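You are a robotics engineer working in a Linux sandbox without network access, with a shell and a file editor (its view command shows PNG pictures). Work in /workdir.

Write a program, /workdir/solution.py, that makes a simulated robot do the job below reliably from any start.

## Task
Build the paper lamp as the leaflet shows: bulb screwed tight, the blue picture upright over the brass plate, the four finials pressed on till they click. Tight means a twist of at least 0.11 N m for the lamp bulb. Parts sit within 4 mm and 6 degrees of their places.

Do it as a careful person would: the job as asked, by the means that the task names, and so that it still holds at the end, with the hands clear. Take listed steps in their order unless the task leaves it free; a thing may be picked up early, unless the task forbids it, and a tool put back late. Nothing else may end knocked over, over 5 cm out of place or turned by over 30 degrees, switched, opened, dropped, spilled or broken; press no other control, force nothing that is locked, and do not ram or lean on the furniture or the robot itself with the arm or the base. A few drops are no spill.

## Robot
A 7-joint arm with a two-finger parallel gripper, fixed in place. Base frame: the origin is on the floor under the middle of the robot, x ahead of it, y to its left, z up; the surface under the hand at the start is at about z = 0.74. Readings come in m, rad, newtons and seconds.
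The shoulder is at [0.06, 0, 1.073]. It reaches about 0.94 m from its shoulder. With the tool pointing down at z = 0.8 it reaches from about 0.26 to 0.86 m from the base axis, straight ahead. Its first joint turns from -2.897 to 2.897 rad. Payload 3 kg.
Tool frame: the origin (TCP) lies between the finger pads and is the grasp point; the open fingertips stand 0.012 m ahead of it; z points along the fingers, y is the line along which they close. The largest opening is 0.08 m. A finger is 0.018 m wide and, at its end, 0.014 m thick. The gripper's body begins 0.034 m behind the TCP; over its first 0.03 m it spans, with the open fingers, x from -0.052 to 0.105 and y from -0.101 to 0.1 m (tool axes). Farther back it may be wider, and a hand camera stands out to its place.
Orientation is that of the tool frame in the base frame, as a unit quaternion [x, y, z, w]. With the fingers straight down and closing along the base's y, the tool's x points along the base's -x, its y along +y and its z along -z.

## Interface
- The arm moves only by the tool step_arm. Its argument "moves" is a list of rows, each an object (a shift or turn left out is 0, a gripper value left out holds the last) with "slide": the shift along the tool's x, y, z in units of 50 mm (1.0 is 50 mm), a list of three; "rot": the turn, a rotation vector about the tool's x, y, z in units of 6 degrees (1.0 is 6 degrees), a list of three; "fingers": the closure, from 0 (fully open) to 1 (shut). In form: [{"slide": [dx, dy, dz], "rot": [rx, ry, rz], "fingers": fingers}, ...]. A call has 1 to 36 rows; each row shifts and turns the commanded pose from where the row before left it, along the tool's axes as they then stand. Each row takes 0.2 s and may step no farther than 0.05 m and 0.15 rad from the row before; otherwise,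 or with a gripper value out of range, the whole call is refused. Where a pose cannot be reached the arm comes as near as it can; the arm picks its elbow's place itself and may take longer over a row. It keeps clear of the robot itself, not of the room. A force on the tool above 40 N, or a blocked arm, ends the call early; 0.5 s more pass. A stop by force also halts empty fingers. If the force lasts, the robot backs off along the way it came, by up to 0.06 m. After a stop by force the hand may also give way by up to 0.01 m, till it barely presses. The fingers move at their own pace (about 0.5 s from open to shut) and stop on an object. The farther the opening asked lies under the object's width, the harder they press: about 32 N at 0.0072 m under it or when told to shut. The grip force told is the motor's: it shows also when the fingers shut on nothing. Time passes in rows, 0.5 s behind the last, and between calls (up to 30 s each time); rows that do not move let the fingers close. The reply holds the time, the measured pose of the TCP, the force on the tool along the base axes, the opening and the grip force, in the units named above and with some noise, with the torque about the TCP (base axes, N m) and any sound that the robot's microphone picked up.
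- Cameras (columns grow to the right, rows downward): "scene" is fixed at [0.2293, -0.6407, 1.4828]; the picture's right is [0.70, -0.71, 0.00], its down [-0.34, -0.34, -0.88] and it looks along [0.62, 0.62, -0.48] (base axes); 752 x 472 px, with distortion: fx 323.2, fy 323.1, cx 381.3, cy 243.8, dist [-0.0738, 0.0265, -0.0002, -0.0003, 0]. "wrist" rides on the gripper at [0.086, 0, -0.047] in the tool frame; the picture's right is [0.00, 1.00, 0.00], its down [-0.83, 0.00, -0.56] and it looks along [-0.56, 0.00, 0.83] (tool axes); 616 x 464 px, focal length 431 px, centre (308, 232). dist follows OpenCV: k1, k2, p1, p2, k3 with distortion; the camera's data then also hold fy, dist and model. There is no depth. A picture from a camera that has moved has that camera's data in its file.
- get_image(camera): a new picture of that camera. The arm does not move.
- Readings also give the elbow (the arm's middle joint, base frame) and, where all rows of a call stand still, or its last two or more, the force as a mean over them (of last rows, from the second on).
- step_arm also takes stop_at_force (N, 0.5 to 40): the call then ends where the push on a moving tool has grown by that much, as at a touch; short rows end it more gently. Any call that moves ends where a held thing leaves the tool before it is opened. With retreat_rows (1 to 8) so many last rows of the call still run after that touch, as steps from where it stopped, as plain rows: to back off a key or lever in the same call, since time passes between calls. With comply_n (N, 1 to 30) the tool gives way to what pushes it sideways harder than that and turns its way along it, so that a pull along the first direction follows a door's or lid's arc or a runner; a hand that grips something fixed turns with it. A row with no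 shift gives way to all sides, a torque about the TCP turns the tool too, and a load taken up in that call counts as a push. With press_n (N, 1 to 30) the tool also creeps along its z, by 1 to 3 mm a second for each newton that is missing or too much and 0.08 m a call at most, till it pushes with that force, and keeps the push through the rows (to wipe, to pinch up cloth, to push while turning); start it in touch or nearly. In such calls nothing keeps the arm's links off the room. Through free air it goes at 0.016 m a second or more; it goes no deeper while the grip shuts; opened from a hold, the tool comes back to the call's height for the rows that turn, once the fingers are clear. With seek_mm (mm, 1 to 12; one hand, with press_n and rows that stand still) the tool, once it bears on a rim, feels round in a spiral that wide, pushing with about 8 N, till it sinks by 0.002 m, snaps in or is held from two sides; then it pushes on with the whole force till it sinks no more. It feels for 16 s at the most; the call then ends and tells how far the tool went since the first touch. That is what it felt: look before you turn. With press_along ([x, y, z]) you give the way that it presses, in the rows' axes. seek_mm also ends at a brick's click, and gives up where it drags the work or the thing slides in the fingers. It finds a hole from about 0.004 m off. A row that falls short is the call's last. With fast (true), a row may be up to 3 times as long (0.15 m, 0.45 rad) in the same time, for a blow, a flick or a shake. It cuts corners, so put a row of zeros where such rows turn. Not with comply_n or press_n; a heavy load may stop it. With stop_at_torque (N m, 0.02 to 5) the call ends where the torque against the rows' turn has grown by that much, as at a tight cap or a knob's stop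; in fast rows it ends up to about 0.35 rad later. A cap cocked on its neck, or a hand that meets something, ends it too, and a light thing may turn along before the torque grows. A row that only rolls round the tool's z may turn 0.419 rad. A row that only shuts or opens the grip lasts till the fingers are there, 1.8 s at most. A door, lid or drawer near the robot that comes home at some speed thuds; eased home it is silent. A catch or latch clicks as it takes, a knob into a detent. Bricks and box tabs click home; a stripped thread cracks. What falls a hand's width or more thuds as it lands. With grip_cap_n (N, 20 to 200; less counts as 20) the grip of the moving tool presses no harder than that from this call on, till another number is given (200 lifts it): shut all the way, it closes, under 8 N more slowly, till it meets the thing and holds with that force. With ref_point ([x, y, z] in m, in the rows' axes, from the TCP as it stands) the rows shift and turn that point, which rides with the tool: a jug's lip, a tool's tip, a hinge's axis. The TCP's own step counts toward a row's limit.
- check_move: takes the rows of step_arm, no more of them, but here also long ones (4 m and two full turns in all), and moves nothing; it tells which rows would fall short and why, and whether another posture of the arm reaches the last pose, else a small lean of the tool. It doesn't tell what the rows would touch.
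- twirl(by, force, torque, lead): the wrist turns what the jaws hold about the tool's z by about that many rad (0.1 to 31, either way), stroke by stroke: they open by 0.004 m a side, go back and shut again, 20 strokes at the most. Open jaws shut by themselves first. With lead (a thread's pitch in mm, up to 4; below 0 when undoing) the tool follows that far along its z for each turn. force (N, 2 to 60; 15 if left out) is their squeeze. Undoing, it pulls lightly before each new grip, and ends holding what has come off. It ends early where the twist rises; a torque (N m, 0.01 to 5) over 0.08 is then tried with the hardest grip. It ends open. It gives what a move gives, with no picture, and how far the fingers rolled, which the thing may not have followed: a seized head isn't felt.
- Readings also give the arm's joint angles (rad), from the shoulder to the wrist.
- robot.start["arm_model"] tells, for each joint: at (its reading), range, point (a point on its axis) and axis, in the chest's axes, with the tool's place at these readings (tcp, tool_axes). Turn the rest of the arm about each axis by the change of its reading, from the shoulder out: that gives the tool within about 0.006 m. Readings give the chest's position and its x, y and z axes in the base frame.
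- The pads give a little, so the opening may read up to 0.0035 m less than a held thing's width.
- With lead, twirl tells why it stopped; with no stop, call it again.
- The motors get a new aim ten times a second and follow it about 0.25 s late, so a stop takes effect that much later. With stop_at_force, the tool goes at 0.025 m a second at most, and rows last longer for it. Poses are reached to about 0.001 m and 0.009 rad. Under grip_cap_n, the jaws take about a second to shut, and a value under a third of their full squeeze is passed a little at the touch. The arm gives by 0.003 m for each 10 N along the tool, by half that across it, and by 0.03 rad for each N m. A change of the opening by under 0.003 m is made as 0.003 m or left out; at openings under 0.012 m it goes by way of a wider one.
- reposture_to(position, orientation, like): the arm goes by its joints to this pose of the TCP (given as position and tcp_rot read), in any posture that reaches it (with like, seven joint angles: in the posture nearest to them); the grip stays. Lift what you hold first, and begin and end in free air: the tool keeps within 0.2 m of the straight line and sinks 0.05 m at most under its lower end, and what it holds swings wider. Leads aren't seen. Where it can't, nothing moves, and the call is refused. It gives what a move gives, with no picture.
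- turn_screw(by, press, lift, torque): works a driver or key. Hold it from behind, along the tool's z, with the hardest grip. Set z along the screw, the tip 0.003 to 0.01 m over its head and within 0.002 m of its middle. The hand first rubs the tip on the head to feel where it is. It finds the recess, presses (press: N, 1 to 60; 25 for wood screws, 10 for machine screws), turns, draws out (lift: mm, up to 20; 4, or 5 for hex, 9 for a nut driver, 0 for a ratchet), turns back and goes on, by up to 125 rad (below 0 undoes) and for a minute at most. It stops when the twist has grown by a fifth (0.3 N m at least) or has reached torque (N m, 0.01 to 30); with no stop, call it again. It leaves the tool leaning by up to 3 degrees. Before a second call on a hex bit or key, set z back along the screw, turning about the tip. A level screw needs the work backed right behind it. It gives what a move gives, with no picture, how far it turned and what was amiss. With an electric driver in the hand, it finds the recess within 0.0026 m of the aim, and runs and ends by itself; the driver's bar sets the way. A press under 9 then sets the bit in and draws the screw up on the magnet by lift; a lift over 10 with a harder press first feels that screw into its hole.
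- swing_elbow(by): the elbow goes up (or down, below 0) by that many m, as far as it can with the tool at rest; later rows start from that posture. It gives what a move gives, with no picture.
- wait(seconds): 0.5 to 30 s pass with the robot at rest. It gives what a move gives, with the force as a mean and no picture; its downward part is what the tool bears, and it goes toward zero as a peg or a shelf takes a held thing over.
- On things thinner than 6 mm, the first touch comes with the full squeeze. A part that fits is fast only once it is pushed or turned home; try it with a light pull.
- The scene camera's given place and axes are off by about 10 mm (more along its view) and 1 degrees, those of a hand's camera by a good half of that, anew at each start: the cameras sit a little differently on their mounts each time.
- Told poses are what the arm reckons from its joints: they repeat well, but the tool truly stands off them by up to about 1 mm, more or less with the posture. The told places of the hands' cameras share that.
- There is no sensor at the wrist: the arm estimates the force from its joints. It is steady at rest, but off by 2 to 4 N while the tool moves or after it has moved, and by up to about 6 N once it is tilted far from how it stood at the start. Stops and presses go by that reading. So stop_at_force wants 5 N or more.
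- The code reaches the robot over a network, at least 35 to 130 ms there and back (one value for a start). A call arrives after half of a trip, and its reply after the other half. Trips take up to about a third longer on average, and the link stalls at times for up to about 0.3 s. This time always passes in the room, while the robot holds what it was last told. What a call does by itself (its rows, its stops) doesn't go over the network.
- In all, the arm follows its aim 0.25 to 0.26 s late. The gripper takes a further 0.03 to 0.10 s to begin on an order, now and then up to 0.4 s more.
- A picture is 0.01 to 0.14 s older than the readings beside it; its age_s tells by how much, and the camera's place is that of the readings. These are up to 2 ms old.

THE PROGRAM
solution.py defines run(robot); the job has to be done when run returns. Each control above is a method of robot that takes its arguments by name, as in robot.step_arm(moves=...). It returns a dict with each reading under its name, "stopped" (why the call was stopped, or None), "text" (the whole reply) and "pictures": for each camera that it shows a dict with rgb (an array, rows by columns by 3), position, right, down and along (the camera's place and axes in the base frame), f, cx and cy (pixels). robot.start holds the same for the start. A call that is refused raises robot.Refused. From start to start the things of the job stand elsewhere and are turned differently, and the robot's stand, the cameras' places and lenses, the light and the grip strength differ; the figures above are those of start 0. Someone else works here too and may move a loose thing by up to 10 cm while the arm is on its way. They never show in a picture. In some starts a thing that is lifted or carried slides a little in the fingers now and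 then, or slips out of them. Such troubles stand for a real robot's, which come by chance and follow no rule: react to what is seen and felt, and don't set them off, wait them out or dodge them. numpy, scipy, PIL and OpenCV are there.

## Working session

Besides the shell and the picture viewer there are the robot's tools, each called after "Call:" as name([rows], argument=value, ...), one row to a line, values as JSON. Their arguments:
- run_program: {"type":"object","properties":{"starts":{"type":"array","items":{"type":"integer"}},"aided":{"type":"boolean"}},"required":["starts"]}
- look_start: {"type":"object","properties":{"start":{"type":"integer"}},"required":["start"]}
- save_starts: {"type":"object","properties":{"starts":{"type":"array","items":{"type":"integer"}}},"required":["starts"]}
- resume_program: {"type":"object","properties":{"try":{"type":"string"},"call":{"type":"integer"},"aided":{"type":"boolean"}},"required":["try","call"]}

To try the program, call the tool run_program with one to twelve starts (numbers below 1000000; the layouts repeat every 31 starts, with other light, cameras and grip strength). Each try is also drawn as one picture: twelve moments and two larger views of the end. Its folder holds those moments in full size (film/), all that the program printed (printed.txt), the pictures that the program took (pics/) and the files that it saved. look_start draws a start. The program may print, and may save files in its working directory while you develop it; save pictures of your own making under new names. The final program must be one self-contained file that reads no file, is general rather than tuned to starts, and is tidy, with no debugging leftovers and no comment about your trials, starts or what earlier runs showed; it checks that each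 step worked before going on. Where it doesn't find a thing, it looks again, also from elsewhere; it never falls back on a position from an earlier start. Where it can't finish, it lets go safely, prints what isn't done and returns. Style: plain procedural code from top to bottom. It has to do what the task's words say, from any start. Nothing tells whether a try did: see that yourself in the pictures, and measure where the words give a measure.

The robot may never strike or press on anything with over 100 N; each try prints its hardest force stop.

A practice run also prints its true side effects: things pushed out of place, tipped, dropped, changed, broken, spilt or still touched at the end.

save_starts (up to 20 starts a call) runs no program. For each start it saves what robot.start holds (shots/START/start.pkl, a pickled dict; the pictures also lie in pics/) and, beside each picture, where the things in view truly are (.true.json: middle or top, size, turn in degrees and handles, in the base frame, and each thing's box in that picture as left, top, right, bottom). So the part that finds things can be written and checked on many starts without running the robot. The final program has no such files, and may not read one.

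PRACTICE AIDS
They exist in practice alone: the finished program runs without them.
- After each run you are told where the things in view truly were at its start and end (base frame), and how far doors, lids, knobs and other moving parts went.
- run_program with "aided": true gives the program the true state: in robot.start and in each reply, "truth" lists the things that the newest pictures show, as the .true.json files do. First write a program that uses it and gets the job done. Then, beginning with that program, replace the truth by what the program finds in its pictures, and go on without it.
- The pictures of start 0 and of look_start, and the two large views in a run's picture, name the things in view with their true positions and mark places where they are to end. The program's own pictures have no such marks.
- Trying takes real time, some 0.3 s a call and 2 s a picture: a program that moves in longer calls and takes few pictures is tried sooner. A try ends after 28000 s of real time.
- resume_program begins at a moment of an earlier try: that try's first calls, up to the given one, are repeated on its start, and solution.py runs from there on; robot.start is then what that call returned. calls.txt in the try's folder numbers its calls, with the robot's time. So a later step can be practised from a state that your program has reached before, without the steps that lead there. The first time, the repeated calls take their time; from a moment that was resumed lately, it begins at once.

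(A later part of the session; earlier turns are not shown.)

```bash
cd /workdir && cat src/*.py > solution.py && awk 'length>120' solution.py | wc -l && python3 -m py_compile solution.py && diff keep/final_077.py solution.py; cp solution.py keep/final_081.py; cp -r src keep/src_081; md5sum solution.py
```

```text
0
962c962
<     """Looks for a thing where it was last, and then all over the table."""
---
>     """Looks for a thing where it was last, unless its like has been seated there, and then all over the table."""
965c965,967
<     if name in POSTS + PANELS:
---
>     if any(kind_of(part) == kind_of(name) and apart(home, WORLD[part]) < 0.004 for part in BUILT):
>         found = False
>     elif name in POSTS + PANELS:
986,987c988,989
<     if "base" not in WORLD:
<         raise Trouble("the base is not to be seen")
---
>         if "base" not in WORLD:
>             raise Trouble("the base is not to be seen")
1242,1246c1244,1250
<     path = put_path(tool_for(goal), depth)
<     joints, cost = postures(np.array([path]))
<     if np.isinf(cost[0]):
<         raise NoWay("the arm does not reach")
<     travel(path[0], joints[0, 0])
---
>     """Brings the load over a goal; a panel as much higher as the arm reaches, to clear the pegs even if it has slid."""
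>     for extra in (0.022, 0.011, 0) if STATE["load"][0] in PANELS else (0,):
>         path = put_path(tool_for(goal), depth + extra)
>         joints, cost = postures(np.array([path]))
>         if np.isfinite(cost[0]):
>             return travel(path[0], joints[0, 0])
>     raise NoWay("the arm does not reach")
1652a1657,1663
> def mount_panel(names, seat):
>     """Trouble with a panel may have knocked a post over, and then the lamp cannot be built on."""
>     if STATE["attempt"] and inspect(POSTS):
>         raise Trouble("a post no longer stands in the base")
>     mount(names, [seat])
> 
> 
1747,1748c1758,1759
<         persist(mount, lattices, [seat])
<     persist(mount, [STATE["picture"]], sides[:1])
---
>         persist(mount_panel, lattices, seat)
>     persist(mount_panel, [STATE["picture"]], sides[0])
572a960364b6a82b4516bffd503ce0a7  solution.py
```

Call:
run_program(starts=[616,617,618,619,620,621,622,623,624,625,626,627])

```text
start 616: the program ran to its end; ended at 1029 s after 547 calls; force stops 0; side effects: none; picture: runs/081_start616/film.png
truly, at the start (base frame, m): paper lamp base middle [0.838, 0.08, 0.767], turned 59.0 degrees; lamp post middle [0.8, 0.415, 0.847], turned 0.0 degrees; lamp post middle [0.8, 0.365, 0.847], turned -90.0 degrees; lamp post middle [0.8, 0.315, 0.847], turned 90.0 degrees; lamp post middle [0.8, 0.265, 0.847], turned 180.0 degrees; white lattice panel middle [0.813, -0.22, 0.825], turned -90.0 degrees; white lattice panel middle [0.763, -0.22, 0.825], turned -90.0 degrees; white lattice panel middle [0.717, -0.22, 0.825], turned -90.0 degrees; blue picture panel middle [0.663, -0.22, 0.825], turned -90.0 degrees; lamp top frame middle [0.638, 0.404, 0.769], turned -143.0 degrees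; lamp bulb middle [0.666, -0.064, 0.755], turned 53.0 degrees; brass finial middle [0.538, 0.196, 0.749], turned 152.0 degrees; brass finial middle [0.645, 0.02, 0.749], turned -62.0 degrees; brass finial middle [0.544, 0.024, 0.749], turned -82.0 degrees; brass finial middle [0.634, 0.12, 0.749], turned 154.0 degrees
truly, at the end (base frame, m): paper lamp base middle [0.727, 0.06, 0.767], turned 51.0 degrees; lamp post middle [0.642, 0.052, 0.857], turned -38.0 degrees; lamp post middle [0.718, 0.145, 0.857], turned -129.0 degrees; lamp post middle [0.736, -0.024, 0.857], turned 52.0 degrees; lamp post middle [0.811, 0.07, 0.857], turned 141.0 degrees; white lattice panel middle [0.679, 0.098, 0.853], turned -129.0 degrees; white lattice panel middle [0.765, 0.108, 0.853], turned 141.0 degrees; white lattice panel middle [0.69, 0.013, 0.853], turned -39.0 degrees; blue picture panel middle [0.773, 0.023, 0.853], turned 51.0 degrees; lamp top frame middle [0.726, 0.06, 0.963], turned -129.0 degrees; lamp bulb middle [0.727, 0.06, 0.807], turned 99.0 degrees; brass finial middle [0.718, 0.145, 0.962], turned 114.0 degrees; brass finial middle [0.811, 0.07, 0.962], turned -114.0 degrees; brass finial middle [0.736, -0.024, 0.962], turned -103.0 degrees; brass finial middle [0.642, 0.052, 0.962], turned 164.0 degrees
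Trouble: the bulb has moved.
The lamp is built.

start 617: the program ran to its end; ended at 800 s after 428 calls; force stops 0; side effects: none; picture: runs/081_start617/film.png
truly, at the start (base frame, m): paper lamp base middle [0.545, 0.078, 0.767], turned 64.0 degrees; lamp post middle [0.7, 0.465, 0.847], turned 0.0 degrees; lamp post middle [0.7, 0.415, 0.847], turned -90.0 degrees; lamp post middle [0.7, 0.365, 0.847], turned 90.0 degrees; lamp post middle [0.7, 0.315, 0.847], turned 180.0 degrees; white lattice panel middle [0.713, -0.17, 0.825], turned -90.0 degrees; white lattice panel middle [0.663, -0.17, 0.825], turned -90.0 degrees; white lattice panel middle [0.617, -0.17, 0.825], turned -90.0 degrees; blue picture panel middle [0.563, -0.17, 0.825], turned -90.0 degrees; lamp top frame middle [0.532, 0.469, 0.769], turned -180.0 degrees; lamp bulb middle [0.809, 0.046, 0.755], turned 4.0 degrees; brass finial middle [0.604, 0.26, 0.749], turned -18.0 degrees; brass finial middle [0.689, 0.213, 0.749], turned -110.0 degrees; brass finial middle [0.485, 0.281, 0.749], turned 1.0 degrees; brass finial middle [0.73, 0.264, 0.749], turned 142.0 degrees
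truly, at the end (base frame, m): paper lamp base middle [0.544, 0.077, 0.767], turned 64.0 degrees; lamp post middle [0.465, 0.049, 0.858], turned -25.0 degrees; lamp post middle [0.516, 0.157, 0.857], turned -115.0 degrees; lamp post middle [0.573, -0.003, 0.857], turned 65.0 degrees; lamp post middle [0.624, 0.106, 0.858], turned 155.0 degrees; white lattice panel middle [0.57, 0.132, 0.853], turned 154.0 degrees; white lattice panel middle [0.518, 0.023, 0.853], turned -25.0 degrees; white lattice panel middle [0.49, 0.104, 0.853], turned -115.0 degrees; blue picture panel middle [0.598, 0.051, 0.853], turned 65.0 degrees; lamp top frame middle [0.544, 0.077, 0.963], turned 65.0 degrees; lamp bulb middle [0.544, 0.077, 0.807], turned 53.0 degrees; brass finial middle [0.624, 0.106, 0.962], turned 61.0 degrees; brass finial middle [0.516, 0.157, 0.962], turned 105.0 degrees; brass finial middle [0.573, -0.003, 0.962], turned -70.0 degrees; brass finial middle [0.465, 0.049, 0.962], turned -112.0 degrees
The lamp is built.

start 618: the program ran to its end; ended at 1070 s after 568 calls; force stops 0; side effects: none; picture: runs/081_start618/film.png
truly, at the start (base frame, m): paper lamp base middle [0.729, 0.096, 0.767], turned 100.0 degrees; lamp post middle [0.7, 0.465, 0.847], turned 0.0 degrees; lamp post middle [0.7, 0.415, 0.847], turned -90.0 degrees; lamp post middle [0.7, 0.365, 0.847], turned 90.0 degrees; lamp post middle [0.7, 0.315, 0.847], turned 180.0 degrees; white lattice panel middle [0.713, -0.17, 0.825], turned -90.0 degrees; white lattice panel middle [0.663, -0.17, 0.825], turned -90.0 degrees; white lattice panel middle [0.617, -0.17, 0.825], turned -90.0 degrees; blue picture panel middle [0.563, -0.17, 0.825], turned -90.0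 degrees; lamp top frame middle [0.558, 0.44, 0.769], turned 93.0 degrees; lamp bulb middle [0.459, 0.021, 0.755], turned 161.0 degrees; brass finial middle [0.688, -0.072, 0.749], turned 41.0 degrees; brass finial middle [0.416, 0.3, 0.749], turned 40.0 degrees; brass finial middle [0.502, 0.119, 0.749], turned 108.0 degrees; brass finial middle [0.747, 0.236, 0.749], turned 144.0 degrees
truly, at the end (base frame, m): paper lamp base middle [0.65, 0.138, 0.767], turned 100.0 degrees; lamp post middle [0.602, 0.069, 0.857], turned 9.0 degrees; lamp post middle [0.581, 0.187, 0.858], turned -81.0 degrees; lamp post middle [0.72, 0.09, 0.858], turned 100.0 degrees; lamp post middle [0.699, 0.208, 0.857], turned -170.0 degrees; white lattice panel middle [0.64, 0.198, 0.853], turned -170.0 degrees; white lattice panel middle [0.661, 0.08, 0.853], turned 10.0 degrees; white lattice panel middle [0.592, 0.128, 0.853], turned -80.0 degrees; blue picture panel middle [0.71, 0.149, 0.853], turned 100.0 degrees; lamp top frame middle [0.65, 0.139, 0.963], turned 100.0 degrees; lamp bulb middle [0.65, 0.138, 0.807], turned -163.0 degrees; brass finial middle [0.602, 0.069, 0.962], turned -75.0 degrees; brass finial middle [0.699, 0.208, 0.962], turned 98.0 degrees; brass finial middle [0.581, 0.187, 0.962], turned 87.0 degrees; brass finial middle [0.72, 0.09, 0.962], turned -112.0 degrees
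Trouble: the bulb does not go into its seat.
The lamp is built.

start 619: the program ran to its end; ended at 834 s after 460 calls; force stops 0; side effects: none; picture: runs/081_start619/film.png
truly, at the start (base frame, m): paper lamp base middle [0.611, 0.192, 0.767], turned 21.0 degrees; lamp post middle [0.75, 0.465, 0.847], turned 0.0 degrees; lamp post middle [0.75, 0.415, 0.847], turned -90.0 degrees; lamp post middle [0.75, 0.365, 0.847], turned 90.0 degrees; lamp post middle [0.75, 0.315, 0.847], turned 180.0 degrees; white lattice panel middle [0.763, -0.17, 0.825], turned -90.0 degrees; white lattice panel middle [0.713, -0.17, 0.825], turned -90.0 degrees; white lattice panel middle [0.667, -0.17, 0.825], turned -90.0 degrees; blue picture panel middle [0.613, -0.17, 0.825], turned -90.0 degrees; lamp top frame middle [0.614, 0.449, 0.769], turned 51.0 degrees; lamp bulb middle [0.654, 0.006, 0.755], turned 78.0 degrees; brass finial middle [0.831, 0.171, 0.749], turned -7.0 degrees; brass finial middle [0.465, -0.039, 0.749], turned -60.0 degrees; brass finial middle [0.477, 0.282, 0.749], turned 71.0 degrees; brass finial middle [0.588, -0.037, 0.749], turned 143.0 degrees
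truly, at the end (base frame, m): paper lamp base middle [0.611, 0.192, 0.767], turned 21.0 degrees; lamp post middle [0.533, 0.226, 0.857], turned -67.0 degrees; lamp post middle [0.576, 0.113, 0.857], turned 21.0 degrees; lamp post middle [0.645, 0.269, 0.857], turned -160.0 degrees; lamp post middle [0.688, 0.157, 0.857], turned 111.0 degrees; white lattice panel middle [0.666, 0.213, 0.853], turned 111.0 degrees; white lattice panel middle [0.589, 0.248, 0.853], turned -159.0 degrees; white lattice panel middle [0.555, 0.17, 0.853], turned -69.0 degrees; blue picture panel middle [0.633, 0.136, 0.853], turned 21.0 degrees; lamp top frame middle [0.611, 0.192, 0.963], turned 21.0 degrees; lamp bulb middle [0.611, 0.192, 0.807], turned 87.0 degrees; brass finial middle [0.688, 0.157, 0.962], turned -123.0 degrees; brass finial middle [0.533, 0.226, 0.962], turned 122.0 degrees; brass finial middle [0.576, 0.113, 0.962], turned -89.0 degrees; brass finial middle [0.645, 0.269, 0.962], turned 110.0 degrees
The lamp is built.

start 620: the program ran to its end; ended at 944 s after 538 calls; force stops 0; side effects: none; picture: runs/081_start620/film.png
truly, at the start (base frame, m): paper lamp base middle [0.605, -0.013, 0.767], turned 91.0 degrees; lamp post middle [0.7, 0.365, 0.847], turned 0.0 degrees; lamp post middle [0.7, 0.315, 0.847], turned -90.0 degrees; lamp post middle [0.7, 0.265, 0.847], turned 90.0 degrees; lamp post middle [0.7, 0.215, 0.847], turned 180.0 degrees; white lattice panel middle [0.713, -0.27, 0.825], turned -90.0 degrees; white lattice panel middle [0.663, -0.27, 0.825], turned -90.0 degrees; white lattice panel middle [0.617, -0.27, 0.825], turned -90.0 degrees; blue picture panel middle [0.563, -0.27, 0.825], turned -90.0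 degrees; lamp top frame middle [0.549, 0.401, 0.769], turned -4.0 degrees; lamp bulb middle [0.487, -0.247, 0.755], turned -71.0 degrees; brass finial middle [0.454, 0.196, 0.749], turned -39.0 degrees; brass finial middle [0.567, 0.148, 0.749], turned 143.0 degrees; brass finial middle [0.68, 0.107, 0.749], turned -169.0 degrees; brass finial middle [0.488, -0.082, 0.749], turned -15.0 degrees
truly, at the end (base frame, m): paper lamp base middle [0.605, -0.012, 0.767], turned 90.0 degrees; lamp post middle [0.665, 0.048, 0.858], turned -180.0 degrees; lamp post middle [0.545, 0.048, 0.857], turned -88.0 degrees; lamp post middle [0.665, -0.072, 0.857], turned 90.0 degrees; lamp post middle [0.546, -0.072, 0.858], turned -1.0 degrees; white lattice panel middle [0.605, 0.048, 0.853], turned 180.0 degrees; white lattice panel middle [0.546, -0.011, 0.853], turned -90.0 degrees; white lattice panel middle [0.606, -0.072, 0.853], turned -1.0 degrees; blue picture panel middle [0.666, -0.011, 0.853], turned 90.0 degrees; lamp top frame middle [0.605, -0.012, 0.963], turned -90.0 degrees; lamp bulb middle [0.605, -0.012, 0.807], turned 96.0 degrees; brass finial middle [0.545, 0.048, 0.962], turned 118.0 degrees; brass finial middle [0.546, -0.071, 0.962], turned -85.0 degrees; brass finial middle [0.665, -0.072, 0.962], turned -116.0 degrees; brass finial middle [0.665, 0.048, 0.962], turned 105.0 degrees
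Trouble: the finial has shifted in the fingers.
The lamp is built.

start 621: the program ran to its end; ended at 931 s after 491 calls; force stops 0; side effects: none; picture: runs/081_start621/film.png
truly, at the start (base frame, m): paper lamp base middle [0.729, -0.036, 0.767], turned -73.0 degrees; lamp post middle [0.8, 0.415, 0.847], turned 0.0 degrees; lamp post middle [0.8, 0.365, 0.847], turned -90.0 degrees; lamp post middle [0.8, 0.315, 0.847], turned 90.0 degrees; lamp post middle [0.8, 0.265, 0.847], turned 180.0 degrees; white lattice panel middle [0.813, -0.22, 0.825], turned -90.0 degrees; white lattice panel middle [0.763, -0.22, 0.825], turned -90.0 degrees; white lattice panel middle [0.717, -0.22, 0.825], turned -90.0 degrees; blue picture panel middle [0.663, -0.22, 0.825], turned -90.0 degrees; lamp top frame middle [0.678, 0.466, 0.769], turned -74.0 degrees; lamp bulb middle [0.574, 0.203, 0.755], turned 163.0 degrees; brass finial middle [0.717, 0.186, 0.749], turned -13.0 degrees; brass finial middle [0.586, 0.278, 0.749], turned 26.0 degrees; brass finial middle [0.558, 0.01, 0.749], turned -64.0 degrees; brass finial middle [0.619, 0.115, 0.749], turned 31.0 degrees
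truly, at the end (base frame, m): paper lamp base middle [0.726, -0.028, 0.767], turned -81.0 degrees; lamp post middle [0.657, 0.022, 0.857], turned -81.0 degrees; lamp post middle [0.775, 0.041, 0.857], turned -171.0 degrees; lamp post middle [0.676, -0.097, 0.857], turned 10.0 degrees; lamp post middle [0.795, -0.078, 0.857], turned 99.0 degrees; white lattice panel middle [0.717, 0.031, 0.853], turned -171.0 degrees; white lattice panel middle [0.785, -0.019, 0.853], turned 99.0 degrees; white lattice panel middle [0.736, -0.087, 0.853], turned 9.0 degrees; blue picture panel middle [0.666, -0.036, 0.853], turned -81.0 degrees; lamp top frame middle [0.726, -0.027, 0.963], turned -81.0 degrees; brass finial middle [0.795, -0.078, 0.962], turned -60.0 degrees; brass finial middle [0.775, 0.041, 0.962], turned 100.0 degrees; brass finial middle [0.657, 0.022, 0.962], turned 119.0 degrees; brass finial middle [0.676, -0.097, 0.962], turned -135.0 degrees
The lamp is built.

start 622: the program ran to its end; ended at 880 s after 463 calls; force stops 0; side effects: none; picture: runs/081_start622/film.png
truly, at the start (base frame, m): paper lamp base middle [0.614, 0.057, 0.767], turned 178.0 degrees; lamp post middle [0.75, 0.365, 0.847], turned 0.0 degrees; lamp post middle [0.75, 0.315, 0.847], turned -90.0 degrees; lamp post middle [0.75, 0.265, 0.847], turned 90.0 degrees; lamp post middle [0.75, 0.215, 0.847], turned 180.0 degrees; white lattice panel middle [0.763, -0.27, 0.825], turned -90.0 degrees; white lattice panel middle [0.713, -0.27, 0.825], turned -90.0 degrees; white lattice panel middle [0.667, -0.27, 0.825], turned -90.0 degrees; blue picture panel middle [0.613, -0.27, 0.825], turned -90.0 degrees; lamp top frame middle [0.589, 0.359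, 0.769], turned 117.0 degrees; lamp bulb middle [0.736, -0.055, 0.755], turned 132.0 degrees; brass finial middle [0.829, 0.019, 0.749], turned -104.0 degrees; brass finial middle [0.481, -0.205, 0.749], turned -84.0 degrees; brass finial middle [0.802, -0.196, 0.749], turned 126.0 degrees; brass finial middle [0.643, -0.114, 0.749], turned 92.0 degrees
truly, at the end (base frame, m): paper lamp base middle [0.613, 0.057, 0.767], turned 177.0 degrees; lamp post middle [0.556, 0.12, 0.858], turned -92.0 degrees; lamp post middle [0.551, 0.0, 0.857], turned -3.0 degrees; lamp post middle [0.67, -0.005, 0.858], turned 88.0 degrees; lamp post middle [0.676, 0.115, 0.857], turned 177.0 degrees; white lattice panel middle [0.554, 0.061, 0.853], turned -93.0 degrees; white lattice panel middle [0.61, -0.002, 0.853], turned -3.0 degrees; white lattice panel middle [0.673, 0.055, 0.853], turned 87.0 degrees; blue picture panel middle [0.616, 0.118, 0.853], turned 177.0 degrees; lamp top frame middle [0.613, 0.057, 0.963], turned 177.0 degrees; brass finial middle [0.676, 0.115, 0.962], turned 60.0 degrees; brass finial middle [0.551, 0.0, 0.962], turned -114.0 degrees; brass finial middle [0.557, 0.12, 0.962], turned 80.0 degrees; brass finial middle [0.67, -0.005, 0.962], turned -57.0 degrees
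The lamp is built.

start 623: the program ran to its end; ended at 1048 s after 597 calls; force stops 0; side effects: none; picture: runs/081_start623/film.png
truly, at the start (base frame, m): paper lamp base middle [0.77, 0.043, 0.767], turned -98.0 degrees; lamp post middle [0.75, 0.515, 0.847], turned 0.0 degrees; lamp post middle [0.75, 0.465, 0.847], turned -90.0 degrees; lamp post middle [0.75, 0.415, 0.847], turned 90.0 degrees; lamp post middle [0.75, 0.365, 0.847], turned 180.0 degrees; white lattice panel middle [0.763, -0.12, 0.825], turned -90.0 degrees; white lattice panel middle [0.713, -0.12, 0.825], turned -90.0 degrees; white lattice panel middle [0.667, -0.12, 0.825], turned -90.0 degrees; blue picture panel middle [0.613, -0.12, 0.825], turned -90.0 degrees; lamp top frame middle [0.607, 0.472, 0.769], turned 61.0 degrees; lamp bulb middle [0.546, 0.084, 0.755], turned 146.0 degrees; brass finial middle [0.764, 0.18, 0.749], turned -160.0 degrees; brass finial middle [0.727, 0.244, 0.749], turned -5.0 degrees; brass finial middle [0.496, -0.064, 0.749], turned 4.0 degrees; brass finial middle [0.467, -0.125, 0.749], turned 86.0 degrees
truly, at the end (base frame, m): paper lamp base middle [0.719, 0.073, 0.767], turned -92.0 degrees; lamp post middle [0.658, 0.015, 0.857], turned -1.0 degrees; lamp post middle [0.661, 0.135, 0.857], turned -92.0 degrees; lamp post middle [0.777, 0.012, 0.857], turned 88.0 degrees; lamp post middle [0.78, 0.132, 0.857], turned 178.0 degrees; white lattice panel middle [0.847, -0.121, 0.758], turned -90.0 degrees; white lattice panel middle [0.779, 0.073, 0.853], turned 89.0 degrees; white lattice panel middle [0.72, 0.134, 0.853], turned 179.0 degrees; blue picture panel middle [0.613, -0.12, 0.825], turned -90.0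 degrees; lamp top frame middle [0.607, 0.472, 0.769], turned 61.0 degrees; lamp bulb middle [0.719, 0.073, 0.807], turned 95.0 degrees; brass finial middle [0.621, 0.334, 0.749], turned -15.0 degrees; brass finial middle [0.535, 0.264, 0.749], turned -56.0 degrees; brass finial middle [0.496, -0.064, 0.749], turned 4.0 degrees; brass finial middle [0.467, -0.125, 0.749], turned 86.0 degrees; paper lamp leaflet middle [0.984, 0.197, 0.873], turned -92.0 degrees
Trouble: the finial slipped out of the fingers.
Trouble: the base slipped out of the fingers.
Trouble: the panel has slid in the fingers.
Trouble: the fingers did not get hold of the panel.
Trouble: the fingers did not get hold of the panel.
Trouble: the fingers did not get hold of the panel.
Trouble: the fingers did not get hold of the panel.
Trouble: the fingers did not get hold of the panel.
Trouble: the fingers did not get hold of the panel.
Trouble: the fingers did not get hold of the panel.
Not done: the panel 0 is not in place; the panel 3 is not in place; the frame is not in place; the finial 0 is not in place; the finial 1 is not in place; the finial 2 is not in place; the finial 3 is not in place.

start 624: the program ran to its end; ended at 938 s after 515 calls; force stops 0; side effects: none; picture: runs/081_start624/film.png
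truly, at the start (base frame, m): paper lamp base middle [0.693, 0.157, 0.767], turned -81.0 degrees; lamp post middle [0.75, 0.515, 0.847], turned 0.0 degrees; lamp post middle [0.75, 0.465, 0.847], turned -90.0 degrees; lamp post middle [0.75, 0.415, 0.847], turned 90.0 degrees; lamp post middle [0.75, 0.365, 0.847], turned 180.0 degrees; white lattice panel middle [0.763, -0.12, 0.825], turned -90.0 degrees; white lattice panel middle [0.713, -0.12, 0.825], turned -90.0 degrees; white lattice panel middle [0.667, -0.12, 0.825], turned -90.0 degrees; blue picture panel middle [0.613, -0.12, 0.825], turned -90.0 degrees; lamp top frame middle [0.604, 0.4, 0.769], turned -97.0 degrees; lamp bulb middle [0.491, 0.069, 0.755], turned -37.0 degrees; brass finial middle [0.818, 0.192, 0.749], turned 28.0 degrees; brass finial middle [0.52, 0.209, 0.749], turned -46.0 degrees; brass finial middle [0.55, 0.081, 0.749], turned 116.0 degrees; brass finial middle [0.463, 0.39, 0.749], turned -140.0 degrees
truly, at the end (base frame, m): paper lamp base middle [0.693, 0.157, 0.767], turned -83.0 degrees; lamp post middle [0.64, 0.09, 0.857], turned 7.0 degrees; lamp post middle [0.626, 0.209, 0.857], turned -83.0 degrees; lamp post middle [0.759, 0.104, 0.857], turned 97.0 degrees; lamp post middle [0.745, 0.223, 0.857], turned -174.0 degrees; white lattice panel middle [0.752, 0.162, 0.853], turned 97.0 degrees; white lattice panel middle [0.686, 0.216, 0.853], turned -173.0 degrees; white lattice panel middle [0.699, 0.096, 0.853], turned 7.0 degrees; blue picture panel middle [0.632, 0.149, 0.853], turned -83.0 degrees; lamp top frame middle [0.693, 0.156, 0.963], turned -83.0 degrees; brass finial middle [0.64, 0.09, 0.962], turned 46.0 degrees; brass finial middle [0.759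, 0.104, 0.962], turned -87.0 degrees; brass finial middle [0.626, 0.209, 0.962], turned 99.0 degrees; brass finial middle [0.745, 0.223, 0.962], turned -40.0 degrees; paper lamp leaflet middle [0.965, 0.26, 0.873], turned -86.0 degrees
Trouble: the fingers did not get hold of the finial.
The lamp is built.

start 625: the program ran to its end; ended at 937 s after 521 calls; force stops 0; side effects: none; picture: runs/081_start625/film.png
truly, at the start (base frame, m): paper lamp base middle [0.637, 0.099, 0.767], turned 138.0 degrees; lamp post middle [0.75, 0.415, 0.847], turned 0.0 degrees; lamp post middle [0.75, 0.365, 0.847], turned -90.0 degrees; lamp post middle [0.75, 0.315, 0.847], turned 90.0 degrees; lamp post middle [0.75, 0.265, 0.847], turned 180.0 degrees; white lattice panel middle [0.763, -0.22, 0.825], turned -90.0 degrees; white lattice panel middle [0.713, -0.22, 0.825], turned -90.0 degrees; white lattice panel middle [0.667, -0.22, 0.825], turned -90.0 degrees; blue picture panel middle [0.613, -0.22, 0.825], turned -90.0 degrees; lamp top frame middle [0.568, 0.409, 0.769], turned -104.0 degrees; lamp bulb middle [0.796, 0.003, 0.755], turned 179.0 degrees; brass finial middle [0.613, -0.117, 0.749], turned -53.0 degrees; brass finial middle [0.688, -0.101, 0.749], turned -9.0 degrees; brass finial middle [0.491, 0.009, 0.749], turned -96.0 degrees; brass finial middle [0.753, -0.103, 0.749], turned -94.0 degrees
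truly, at the end (base frame, m): paper lamp base middle [0.637, 0.099, 0.767], turned 139.0 degrees; lamp post middle [0.552, 0.094, 0.857], turned -42.0 degrees; lamp post middle [0.632, 0.184, 0.858], turned -132.0 degrees; lamp post middle [0.642, 0.014, 0.858], turned 48.0 degrees; lamp post middle [0.721, 0.105, 0.857], turned 139.0 degrees; white lattice panel middle [0.591, 0.139, 0.853], turned -131.0 degrees; white lattice panel middle [0.681, 0.059, 0.853], turned 49.0 degrees; white lattice panel middle [0.596, 0.054, 0.853], turned -41.0 degrees; blue picture panel middle [0.676, 0.144, 0.853], turned 139.0 degrees; lamp top frame middle [0.637, 0.099, 0.963], turned 139.0 degrees; lamp bulb middle [0.637, 0.099, 0.807], turned 86.0 degrees; brass finial middle [0.552, 0.094, 0.962], turned 137.0 degrees; brass finial middle [0.721, 0.105, 0.962], turned -56.0 degrees; brass finial middle [0.632, 0.184, 0.962], turned 116.0 degrees; brass finial middle [0.642, 0.014, 0.962], turned -101.0 degrees
Trouble: the finial is not where it should be.
The lamp is built.

start 626: the program ran to its end; ended at 979 s after 517 calls; force stops 0; side effects: none; picture: runs/081_start626/film.png
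truly, at the start (base frame, m): paper lamp base middle [0.723, -0.031, 0.767], turned -81.0 degrees; lamp post middle [0.75, 0.415, 0.847], turned 0.0 degrees; lamp post middle [0.75, 0.365, 0.847], turned -90.0 degrees; lamp post middle [0.75, 0.315, 0.847], turned 90.0 degrees; lamp post middle [0.75, 0.265, 0.847], turned 180.0 degrees; white lattice panel middle [0.763, -0.22, 0.825], turned -90.0 degrees; white lattice panel middle [0.713, -0.22, 0.825], turned -90.0 degrees; white lattice panel middle [0.667, -0.22, 0.825], turned -90.0 degrees; blue picture panel middle [0.613, -0.22, 0.825], turned -90.0 degrees; lamp top frame middle [0.612, 0.47, 0.769], turned -6.0 degrees; brass finial middle [0.764, 0.108, 0.749], turned -118.0 degrees; brass finial middle [0.605, 0.176, 0.749], turned -173.0 degrees; brass finial middle [0.664, 0.173, 0.749], turned -127.0 degrees; brass finial middle [0.56, 0.352, 0.749], turned -78.0 degrees
truly, at the end (base frame, m): paper lamp base middle [0.722, -0.032, 0.767], turned -83.0 degrees; lamp post middle [0.67, -0.099, 0.857], turned 8.0 degrees; lamp post middle [0.655, 0.02, 0.857], turned -83.0 degrees; lamp post middle [0.789, -0.084, 0.857], turned 97.0 degrees; lamp post middle [0.774, 0.036, 0.857], turned -173.0 degrees; white lattice panel middle [0.729, -0.092, 0.853], turned 7.0 degrees; white lattice panel middle [0.781, -0.025, 0.853], turned 97.0 degrees; white lattice panel middle [0.714, 0.027, 0.853], turned -173.0 degrees; blue picture panel middle [0.662, -0.04, 0.853], turned -83.0 degrees; lamp top frame middle [0.722, -0.031, 0.963], turned -83.0 degrees; lamp bulb middle [0.722, -0.032, 0.807], turned 135.0 degrees; brass finial middle [0.789, -0.084, 0.962], turned 17.0 degrees; brass finial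 middle [0.67, -0.099, 0.962], turned -97.0 degrees; brass finial middle [0.774, 0.036, 0.962], turned 99.0 degrees; brass finial middle [0.655, 0.02, 0.962], turned 117.0 degrees
Trouble: the post has slid down to its peg.
The lamp is built.

start 627: the program ran to its end; ended at 946 s after 516 calls; force stops 0; side effects: none; picture: runs/081_start627/film.png
truly, at the start (base frame, m): paper lamp base middle [0.647, 0.042, 0.767], turned -88.0 degrees; lamp post middle [0.7, 0.515, 0.847], turned 0.0 degrees; lamp post middle [0.7, 0.465, 0.847], turned -90.0 degrees; lamp post middle [0.7, 0.415, 0.847], turned 90.0 degrees; lamp post middle [0.7, 0.365, 0.847], turned 180.0 degrees; white lattice panel middle [0.713, -0.12, 0.825], turned -90.0 degrees; white lattice panel middle [0.663, -0.12, 0.825], turned -90.0 degrees; white lattice panel middle [0.617, -0.12, 0.825], turned -90.0 degrees; blue picture panel middle [0.563, -0.12, 0.825], turned -90.0 degrees; lamp top frame middle [0.517, 0.419, 0.769], turned 11.0 degrees; lamp bulb middle [0.456, 0.129, 0.755], turned -156.0 degrees; brass finial middle [0.609, 0.222, 0.749], turned 20.0 degrees; brass finial middle [0.65, 0.287, 0.749], turned 173.0 degrees; brass finial middle [0.708, 0.182, 0.749], turned -38.0 degrees; brass finial middle [0.765, 0.179, 0.749], turned 79.0 degrees
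truly, at the end (base frame, m): paper lamp base middle [0.648, 0.071, 0.767], turned -81.0 degrees; lamp post middle [0.598, 0.002, 0.857], turned 11.0 degrees; lamp post middle [0.579, 0.12, 0.857], turned -81.0 degrees; lamp post middle [0.717, 0.02, 0.857], turned 99.0 degrees; lamp post middle [0.698, 0.139, 0.857], turned -172.0 degrees; white lattice panel middle [0.657, 0.011, 0.853], turned 9.0 degrees; white lattice panel middle [0.708, 0.079, 0.853], turned 99.0 degrees; white lattice panel middle [0.639, 0.13, 0.853], turned -171.0 degrees; blue picture panel middle [0.588, 0.062, 0.853], turned -81.0 degrees; lamp top frame middle [0.648, 0.071, 0.963], turned -81.0 degrees; lamp bulb middle [0.648, 0.071, 0.807], turned 85.0 degrees; brass finial middle [0.598, 0.002, 0.962], turned -67.0 degrees; brass finial middle [0.717, 0.02, 0.962], turned -83.0 degrees; brass finial middle [0.698, 0.139, 0.962], turned 120.0 degrees; brass finial middle [0.579, 0.12, 0.962], turned 132.0 degrees
Trouble: the finial is not where it should be.
The lamp is built.
```

```bash
cd /workdir && md5sum solution.py keep/final_081.py && wc -l solution.py && ls runs | tail -15 && cat runs/081_start623/printed.txt
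```

```text
572a960364b6a82b4516bffd503ce0a7  solution.py
572a960364b6a82b4516bffd503ce0a7  keep/final_081.py
1783 solution.py
078_start604
079_start604
080_start604
081_start616
081_start617
081_start618
081_start619
081_start620
081_start621
081_start622
081_start623
081_start624
081_start625
081_start626
081_start627
Trouble: the finial slipped out of the fingers.
Trouble: the base slipped out of the fingers.
Trouble: the panel has slid in the fingers.
Trouble: the fingers did not get hold of the panel.
Trouble: the fingers did not get hold of the panel.
Trouble: the fingers did not get hold of the panel.
Trouble: the fingers did not get hold of the panel.
Trouble: the fingers did not get hold of the panel.
Trouble: the fingers did not get hold of the panel.
Trouble: the fingers did not get hold of the panel.
Not done: the panel 0 is not in place; the panel 3 is not in place; the frame is not in place; the finial 0 is not in place; the finial 1 is not in place; the finial 2 is not in place; the finial 3 is not in place.
```

View /workdir/runs/081_start623/film.png

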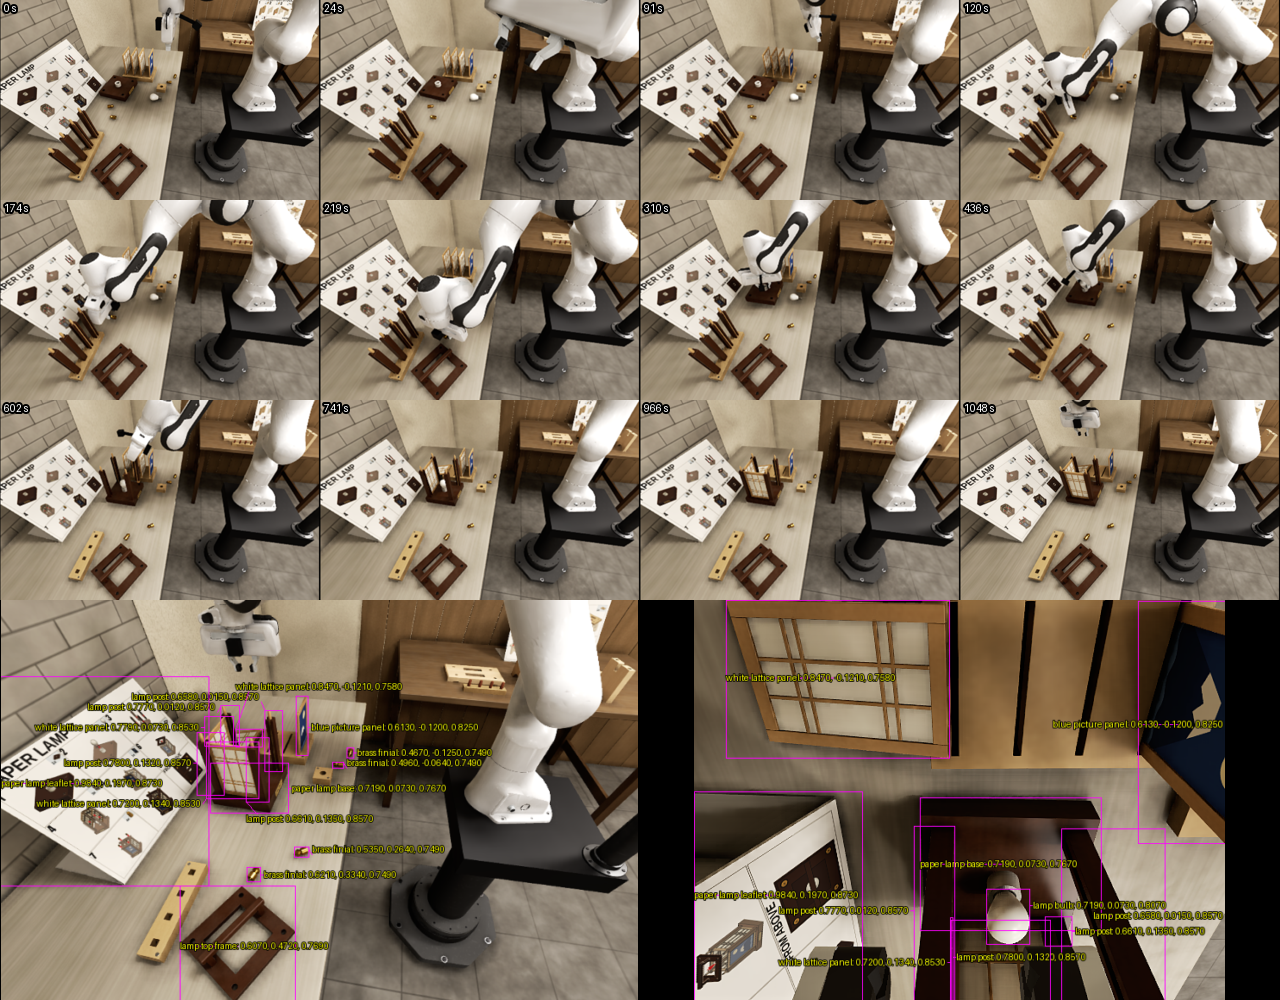

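```bash
cd /workdir && cat dev/mont.py; python3 dev/mont.py 081_start623 3 616 | tail -80; wc -l runs/081_start623/calls.txt
```

```text
import sys,glob,os
from PIL import Image, ImageDraw
d=glob.glob('/workdir/runs/'+sys.argv[1])[-1]; cols=int(sys.argv[2]); W=int(sys.argv[3]); H=W*464//616
calls=[l.split() for l in open(d+'/calls.txt') if 'get_image' in l]
pics=sorted((f for f in glob.glob(d+'/pics/*_wrist.png') if not f.endswith('/000_wrist.png')),key=lambda f:int(os.path.basename(f).split('_')[0]))
M={int(c[0]):(c[1],f) for c,f in zip(calls,pics)}
if len(sys.argv)==4: print(' '.join('%d@%d'%(k,float(v[0])) for k,v in M.items())); sys.exit()
ids=[int(a) for a in sys.argv[4:]]
im=Image.new('RGB',(W*cols,H*((len(ids)+cols-1)//cols)))
    p=Image.open(M[i][1]).resize((W,H)); ImageDraw.Draw(p).text((4,4),'%d @%s'%(i,M[i][0]),fill=(255,255,0)); im.paste(p,(k%cols*W,k//cols*H))
im.save('/tmp/m1.png')
4@7 7@10 10@14 13@17 16@19 19@22 22@25 25@34 28@37 31@42 34@46 37@50 40@85 43@92 46@96 49@101 52@105 56@117 65@130 68@133 71@137 74@139 77@143 80@146 83@150 86@157 91@172 104@193 110@206 123@226 129@237 138@253 141@256 144@259 147@262 150@266 153@268 156@272 159@279 162@282 166@298 182@322 186@332 196@348 207@365 211@370 220@467 227@477 238@495 242@501 251@516 262@534 266@539 275@552 278@557 290@579 294@586 303@600 314@620 322@631 327@640 336@663 341@670 349@681 357@692 360@695 363@698 366@701 369@705 372@708 375@712 378@719 388@734 391@738 394@741 397@745 400@748 403@751 406@754 409@761 420@782 429@805 434@813 444@831 447@835 450@838 453@841 456@844 459@847 462@850 465@858 475@873 478@876 481@880 484@883 487@886 490@889 493@893 496@899 506@918 509@922 512@925 515@928 518@931 521@934 524@938 527@945 537@960 540@964 543@967 546@971 549@973 552@977 555@980 558@988 568@1006 571@1009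 574@1013 577@1016 580@1020 583@1023 586@1027 589@1034
597 runs/081_start623/calls.txt
```

```bash
cd /workdir && wc -l src/*.py && grep -n "^def " src/*.py
```

```text
  171 src/00_head.py
  140 src/10_plan.py
  150 src/20_move.py
  294 src/30_see.py
  254 src/40_stock.py
  429 src/50_handle.py
  345 src/60_job.py
 1783 total
src/00_head.py:40:def unit(v):
src/00_head.py:44:def pose_of(rotation, place):
src/00_head.py:50:def shift(v):
src/00_head.py:54:def turn(v):
src/00_head.py:58:def upright(x, y, z, yaw):
src/00_head.py:62:def invert(pose):
src/00_head.py:66:def apply(pose, points):
src/00_head.py:70:def yaw_of(pose):
src/00_head.py:74:def heading(yaw):
src/00_head.py:78:def wrap(angle, period=2 * np.pi):
src/00_head.py:82:def apart(a, b):
src/00_head.py:86:def angle_between(a, b):
src/00_head.py:90:def from_above(place, yaw, pitch=0.0):
src/00_head.py:95:def kind_of(name):
src/00_head.py:101:def solid(colour, profile, sides=32, stretch=(1, 1), at=(0, 0)):
src/00_head.py:108:def cuboid(colour, half_x, half_y, low, high, at=(0, 0)):
src/00_head.py:154:def with_parts(name, pose):
src/00_head.py:159:def forget(name):
src/00_head.py:167:def finger_shape(width):
src/10_plan.py:3:def load_arm(start):
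src/10_plan.py:10:def forward(joints):
src/10_plan.py:23:def inverse(poses, joints, rounds=12, relax=False):
src/10_plan.py:39:def postures(paths):
src/10_plan.py:68:def boxes_of(shape, poses):
src/10_plan.py:74:def world_boxes(skip=()):
src/10_plan.py:79:def gaps(poses, halves, skip):
src/10_plan.py:95:def hand_gap(tools, width, skip=(), load=None):
src/10_plan.py:104:def distances(points, names):
src/10_plan.py:111:def arm_gap(joints, skip=()):
src/10_plan.py:119:def rate_paths(paths, width, skip=(), load=None):
src/10_plan.py:132:def best_path(paths, penalties, width, skip=(), load=None):
src/20_move.py:3:def call(control, **arguments):
src/20_move.py:23:def measured():
src/20_move.py:27:def opening():
src/20_move.py:31:def slide(goal, step=0.025, **options):
src/20_move.py:48:def nudge(way, step=0.025, **options):
src/20_move.py:52:def fingers(width):
src/20_move.py:61:def sweep(start, end):
src/20_move.py:65:def sweep_gap(chain):
src/20_move.py:71:def levelled(start, end):
src/20_move.py:79:def raised(joints, height):
src/20_move.py:98:def route(start, end):
src/20_move.py:117:def swing_to(end, pose=None, halvings=4):
src/20_move.py:137:def travel(pose, joints):
src/30_see.py:8:def ramp(values, low, high):
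src/30_see.py:12:def look():
src/30_see.py:32:def camera_pose(picture):
src/30_see.py:37:def eye_of(view):
src/30_see.py:41:def project(view, points):
src/30_see.py:46:def sample(image, pixels):
src/30_see.py:51:def in_picture(view, pixels, margin=4):
src/30_see.py:55:def scenery(view, things):
src/30_see.py:71:def first_hit(view, boxes, points, own=None):
src/30_see.py:86:def face_values(view, image, name, face, across, up):
src/30_see.py:98:def creases(solids):
src/30_see.py:116:def outline(view, things):
src/30_see.py:139:def pad_outline(view):
src/30_see.py:149:def find_edges(view, pixels, normals, contrasts, reach):
src/30_see.py:167:def edge_rows(view, edges, spread, pivot):
src/30_see.py:188:def fit(views, name, pose, freedom, spread, pivot=None, mount_freedom=(0,) * 6):
src/30_see.py:239:def open_ground(view, name):
src/30_see.py:251:def likely_places(views, name, count):
src/30_see.py:280:def fit_resting(views, name, place):
src/40_stock.py:3:def aimed(eye, target, yaw):
src/40_stock.py:10:def look_from(tools, penalties=0):
src/40_stock.py:20:def look_at(target, side, slope, distance):
src/40_stock.py:30:def survey():
src/40_stock.py:42:def search(name, views):
src/40_stock.py:64:def follow(name, views, spread=0.006, freedom=ON_TABLE, needed=0.5):
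src/40_stock.py:74:def still_there(name, views, spread=0.006):
src/40_stock.py:80:def expect(name, views, spread=0.006):
src/40_stock.py:92:def calibrate(views):
src/40_stock.py:110:def colour_share(views, colour, name, face, across, up):
src/40_stock.py:116:def stripes(view, name, face):
src/40_stock.py:123:def turn_to_match(name, signs, pattern):
src/40_stock.py:130:def faces_of(name, half):
src/40_stock.py:134:def find_plate(views):
src/40_stock.py:145:def find_grooves(names):
src/40_stock.py:161:def find_picture():
src/40_stock.py:178:def ground_covered():
src/40_stock.py:187:def take_stock():
src/40_stock.py:206:def find_again(name, views):
src/40_stock.py:224:def look_again():
src/40_stock.py:237:def sits_right(name, views, play=0.005):
src/40_stock.py:244:def inspect(names):
src/50_handle.py:36:def on_table(name, pose):
src/50_handle.py:40:def lying(names):
src/50_handle.py:44:def open_width(name):
src/50_handle.py:48:def clear_of_table(name, grip, width):
src/50_handle.py:56:def grips_for(name):
src/50_handle.py:69:def middle_of(name):
src/50_handle.py:75:def shifting_grips(name):
src/50_handle.py:85:def tip_grips(width):
src/50_handle.py:100:def take_path(tool):
src/50_handle.py:106:def drawn_back(tool, way):
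src/50_handle.py:111:def put_path(tool, depth):
src/50_handle.py:116:def leaning(tools):
src/50_handle.py:120:def rate_takes(tools, width, skip):
src/50_handle.py:125:def rate_puts(tools, width, depth, skip):
src/50_handle.py:130:def best_transfer(name, grips, width, goals, depth, penalties=0):
src/50_handle.py:141:def take(name, grip, width, joints, anyhow=False, lift=0.04):
src/50_handle.py:169:def check_load(view):
src/50_handle.py:193:def check_hang(view):
src/50_handle.py:202:def check_hold():
src/50_handle.py:213:def check_centred():
src/50_handle.py:226:def tool_for(pose):
src/50_handle.py:230:def height_over(goal):
src/50_handle.py:234:def hover_over(goal, depth):
src/50_handle.py:244:def gauge_post(goal):
src/50_handle.py:253:def enter(goal, depth, floor):
src/50_handle.py:272:def lower(goal):
src/50_handle.py:282:def wedged(goal):
src/50_handle.py:292:def insert(goal, depth):
src/50_handle.py:301:def all_clicked():
src/50_handle.py:306:def press_down(forces):
src/50_handle.py:313:def push_home(name):
src/50_handle.py:325:def secure_finials():
src/50_handle.py:334:def let_go(pose):
src/50_handle.py:342:def put_down(goal):
src/50_handle.py:351:def sight_seat(seat):
src/50_handle.py:366:def park(seat):
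src/50_handle.py:375:def stand_aside():
src/50_handle.py:390:def put_back():
src/50_handle.py:411:def put_in(seat):
src/60_job.py:5:def spread_out(places, costs, spacing, count):
src/60_job.py:14:def loose_small():
src/60_job.py:18:def foresee(site):
src/60_job.py:27:def awkwardness(name, site=None):
src/60_job.py:35:def lamp_site():
src/60_job.py:53:def open_places(name):
src/60_job.py:65:def better_places(name, wanted, site):
src/60_job.py:75:def drag_bulb(width=0.048):
src/60_job.py:104:def shift_aside(name, wanted, site=None):
src/60_job.py:119:def clear_site(site):
src/60_job.py:128:def make_room():
src/60_job.py:142:def at_hand(names):
src/60_job.py:149:def fetch(names, seats):
src/60_job.py:164:def seat_cost(name, grip, seats):
src/60_job.py:169:def lay_ready(names, seats):
src/60_job.py:180:def fetch_anyhow(names, seats):
src/60_job.py:186:def mount(names, seats):
src/60_job.py:193:def mount_bulb():
src/60_job.py:199:def stand_up(name):
src/60_job.py:208:def mount_post(seat):
src/60_job.py:219:def mount_panel(names, seat):
src/60_job.py:226:def mount_finial(seats, other_seats):
src/60_job.py:243:def tighten_bulb():
src/60_job.py:268:def far_first(seats):
src/60_job.py:272:def spun(seat, count):
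src/60_job.py:276:def recover():
src/60_job.py:284:def persist(step, *arguments):
src/60_job.py:297:def stand_clear():
src/60_job.py:310:def build():
src/60_job.py:330:def run(robot):
```

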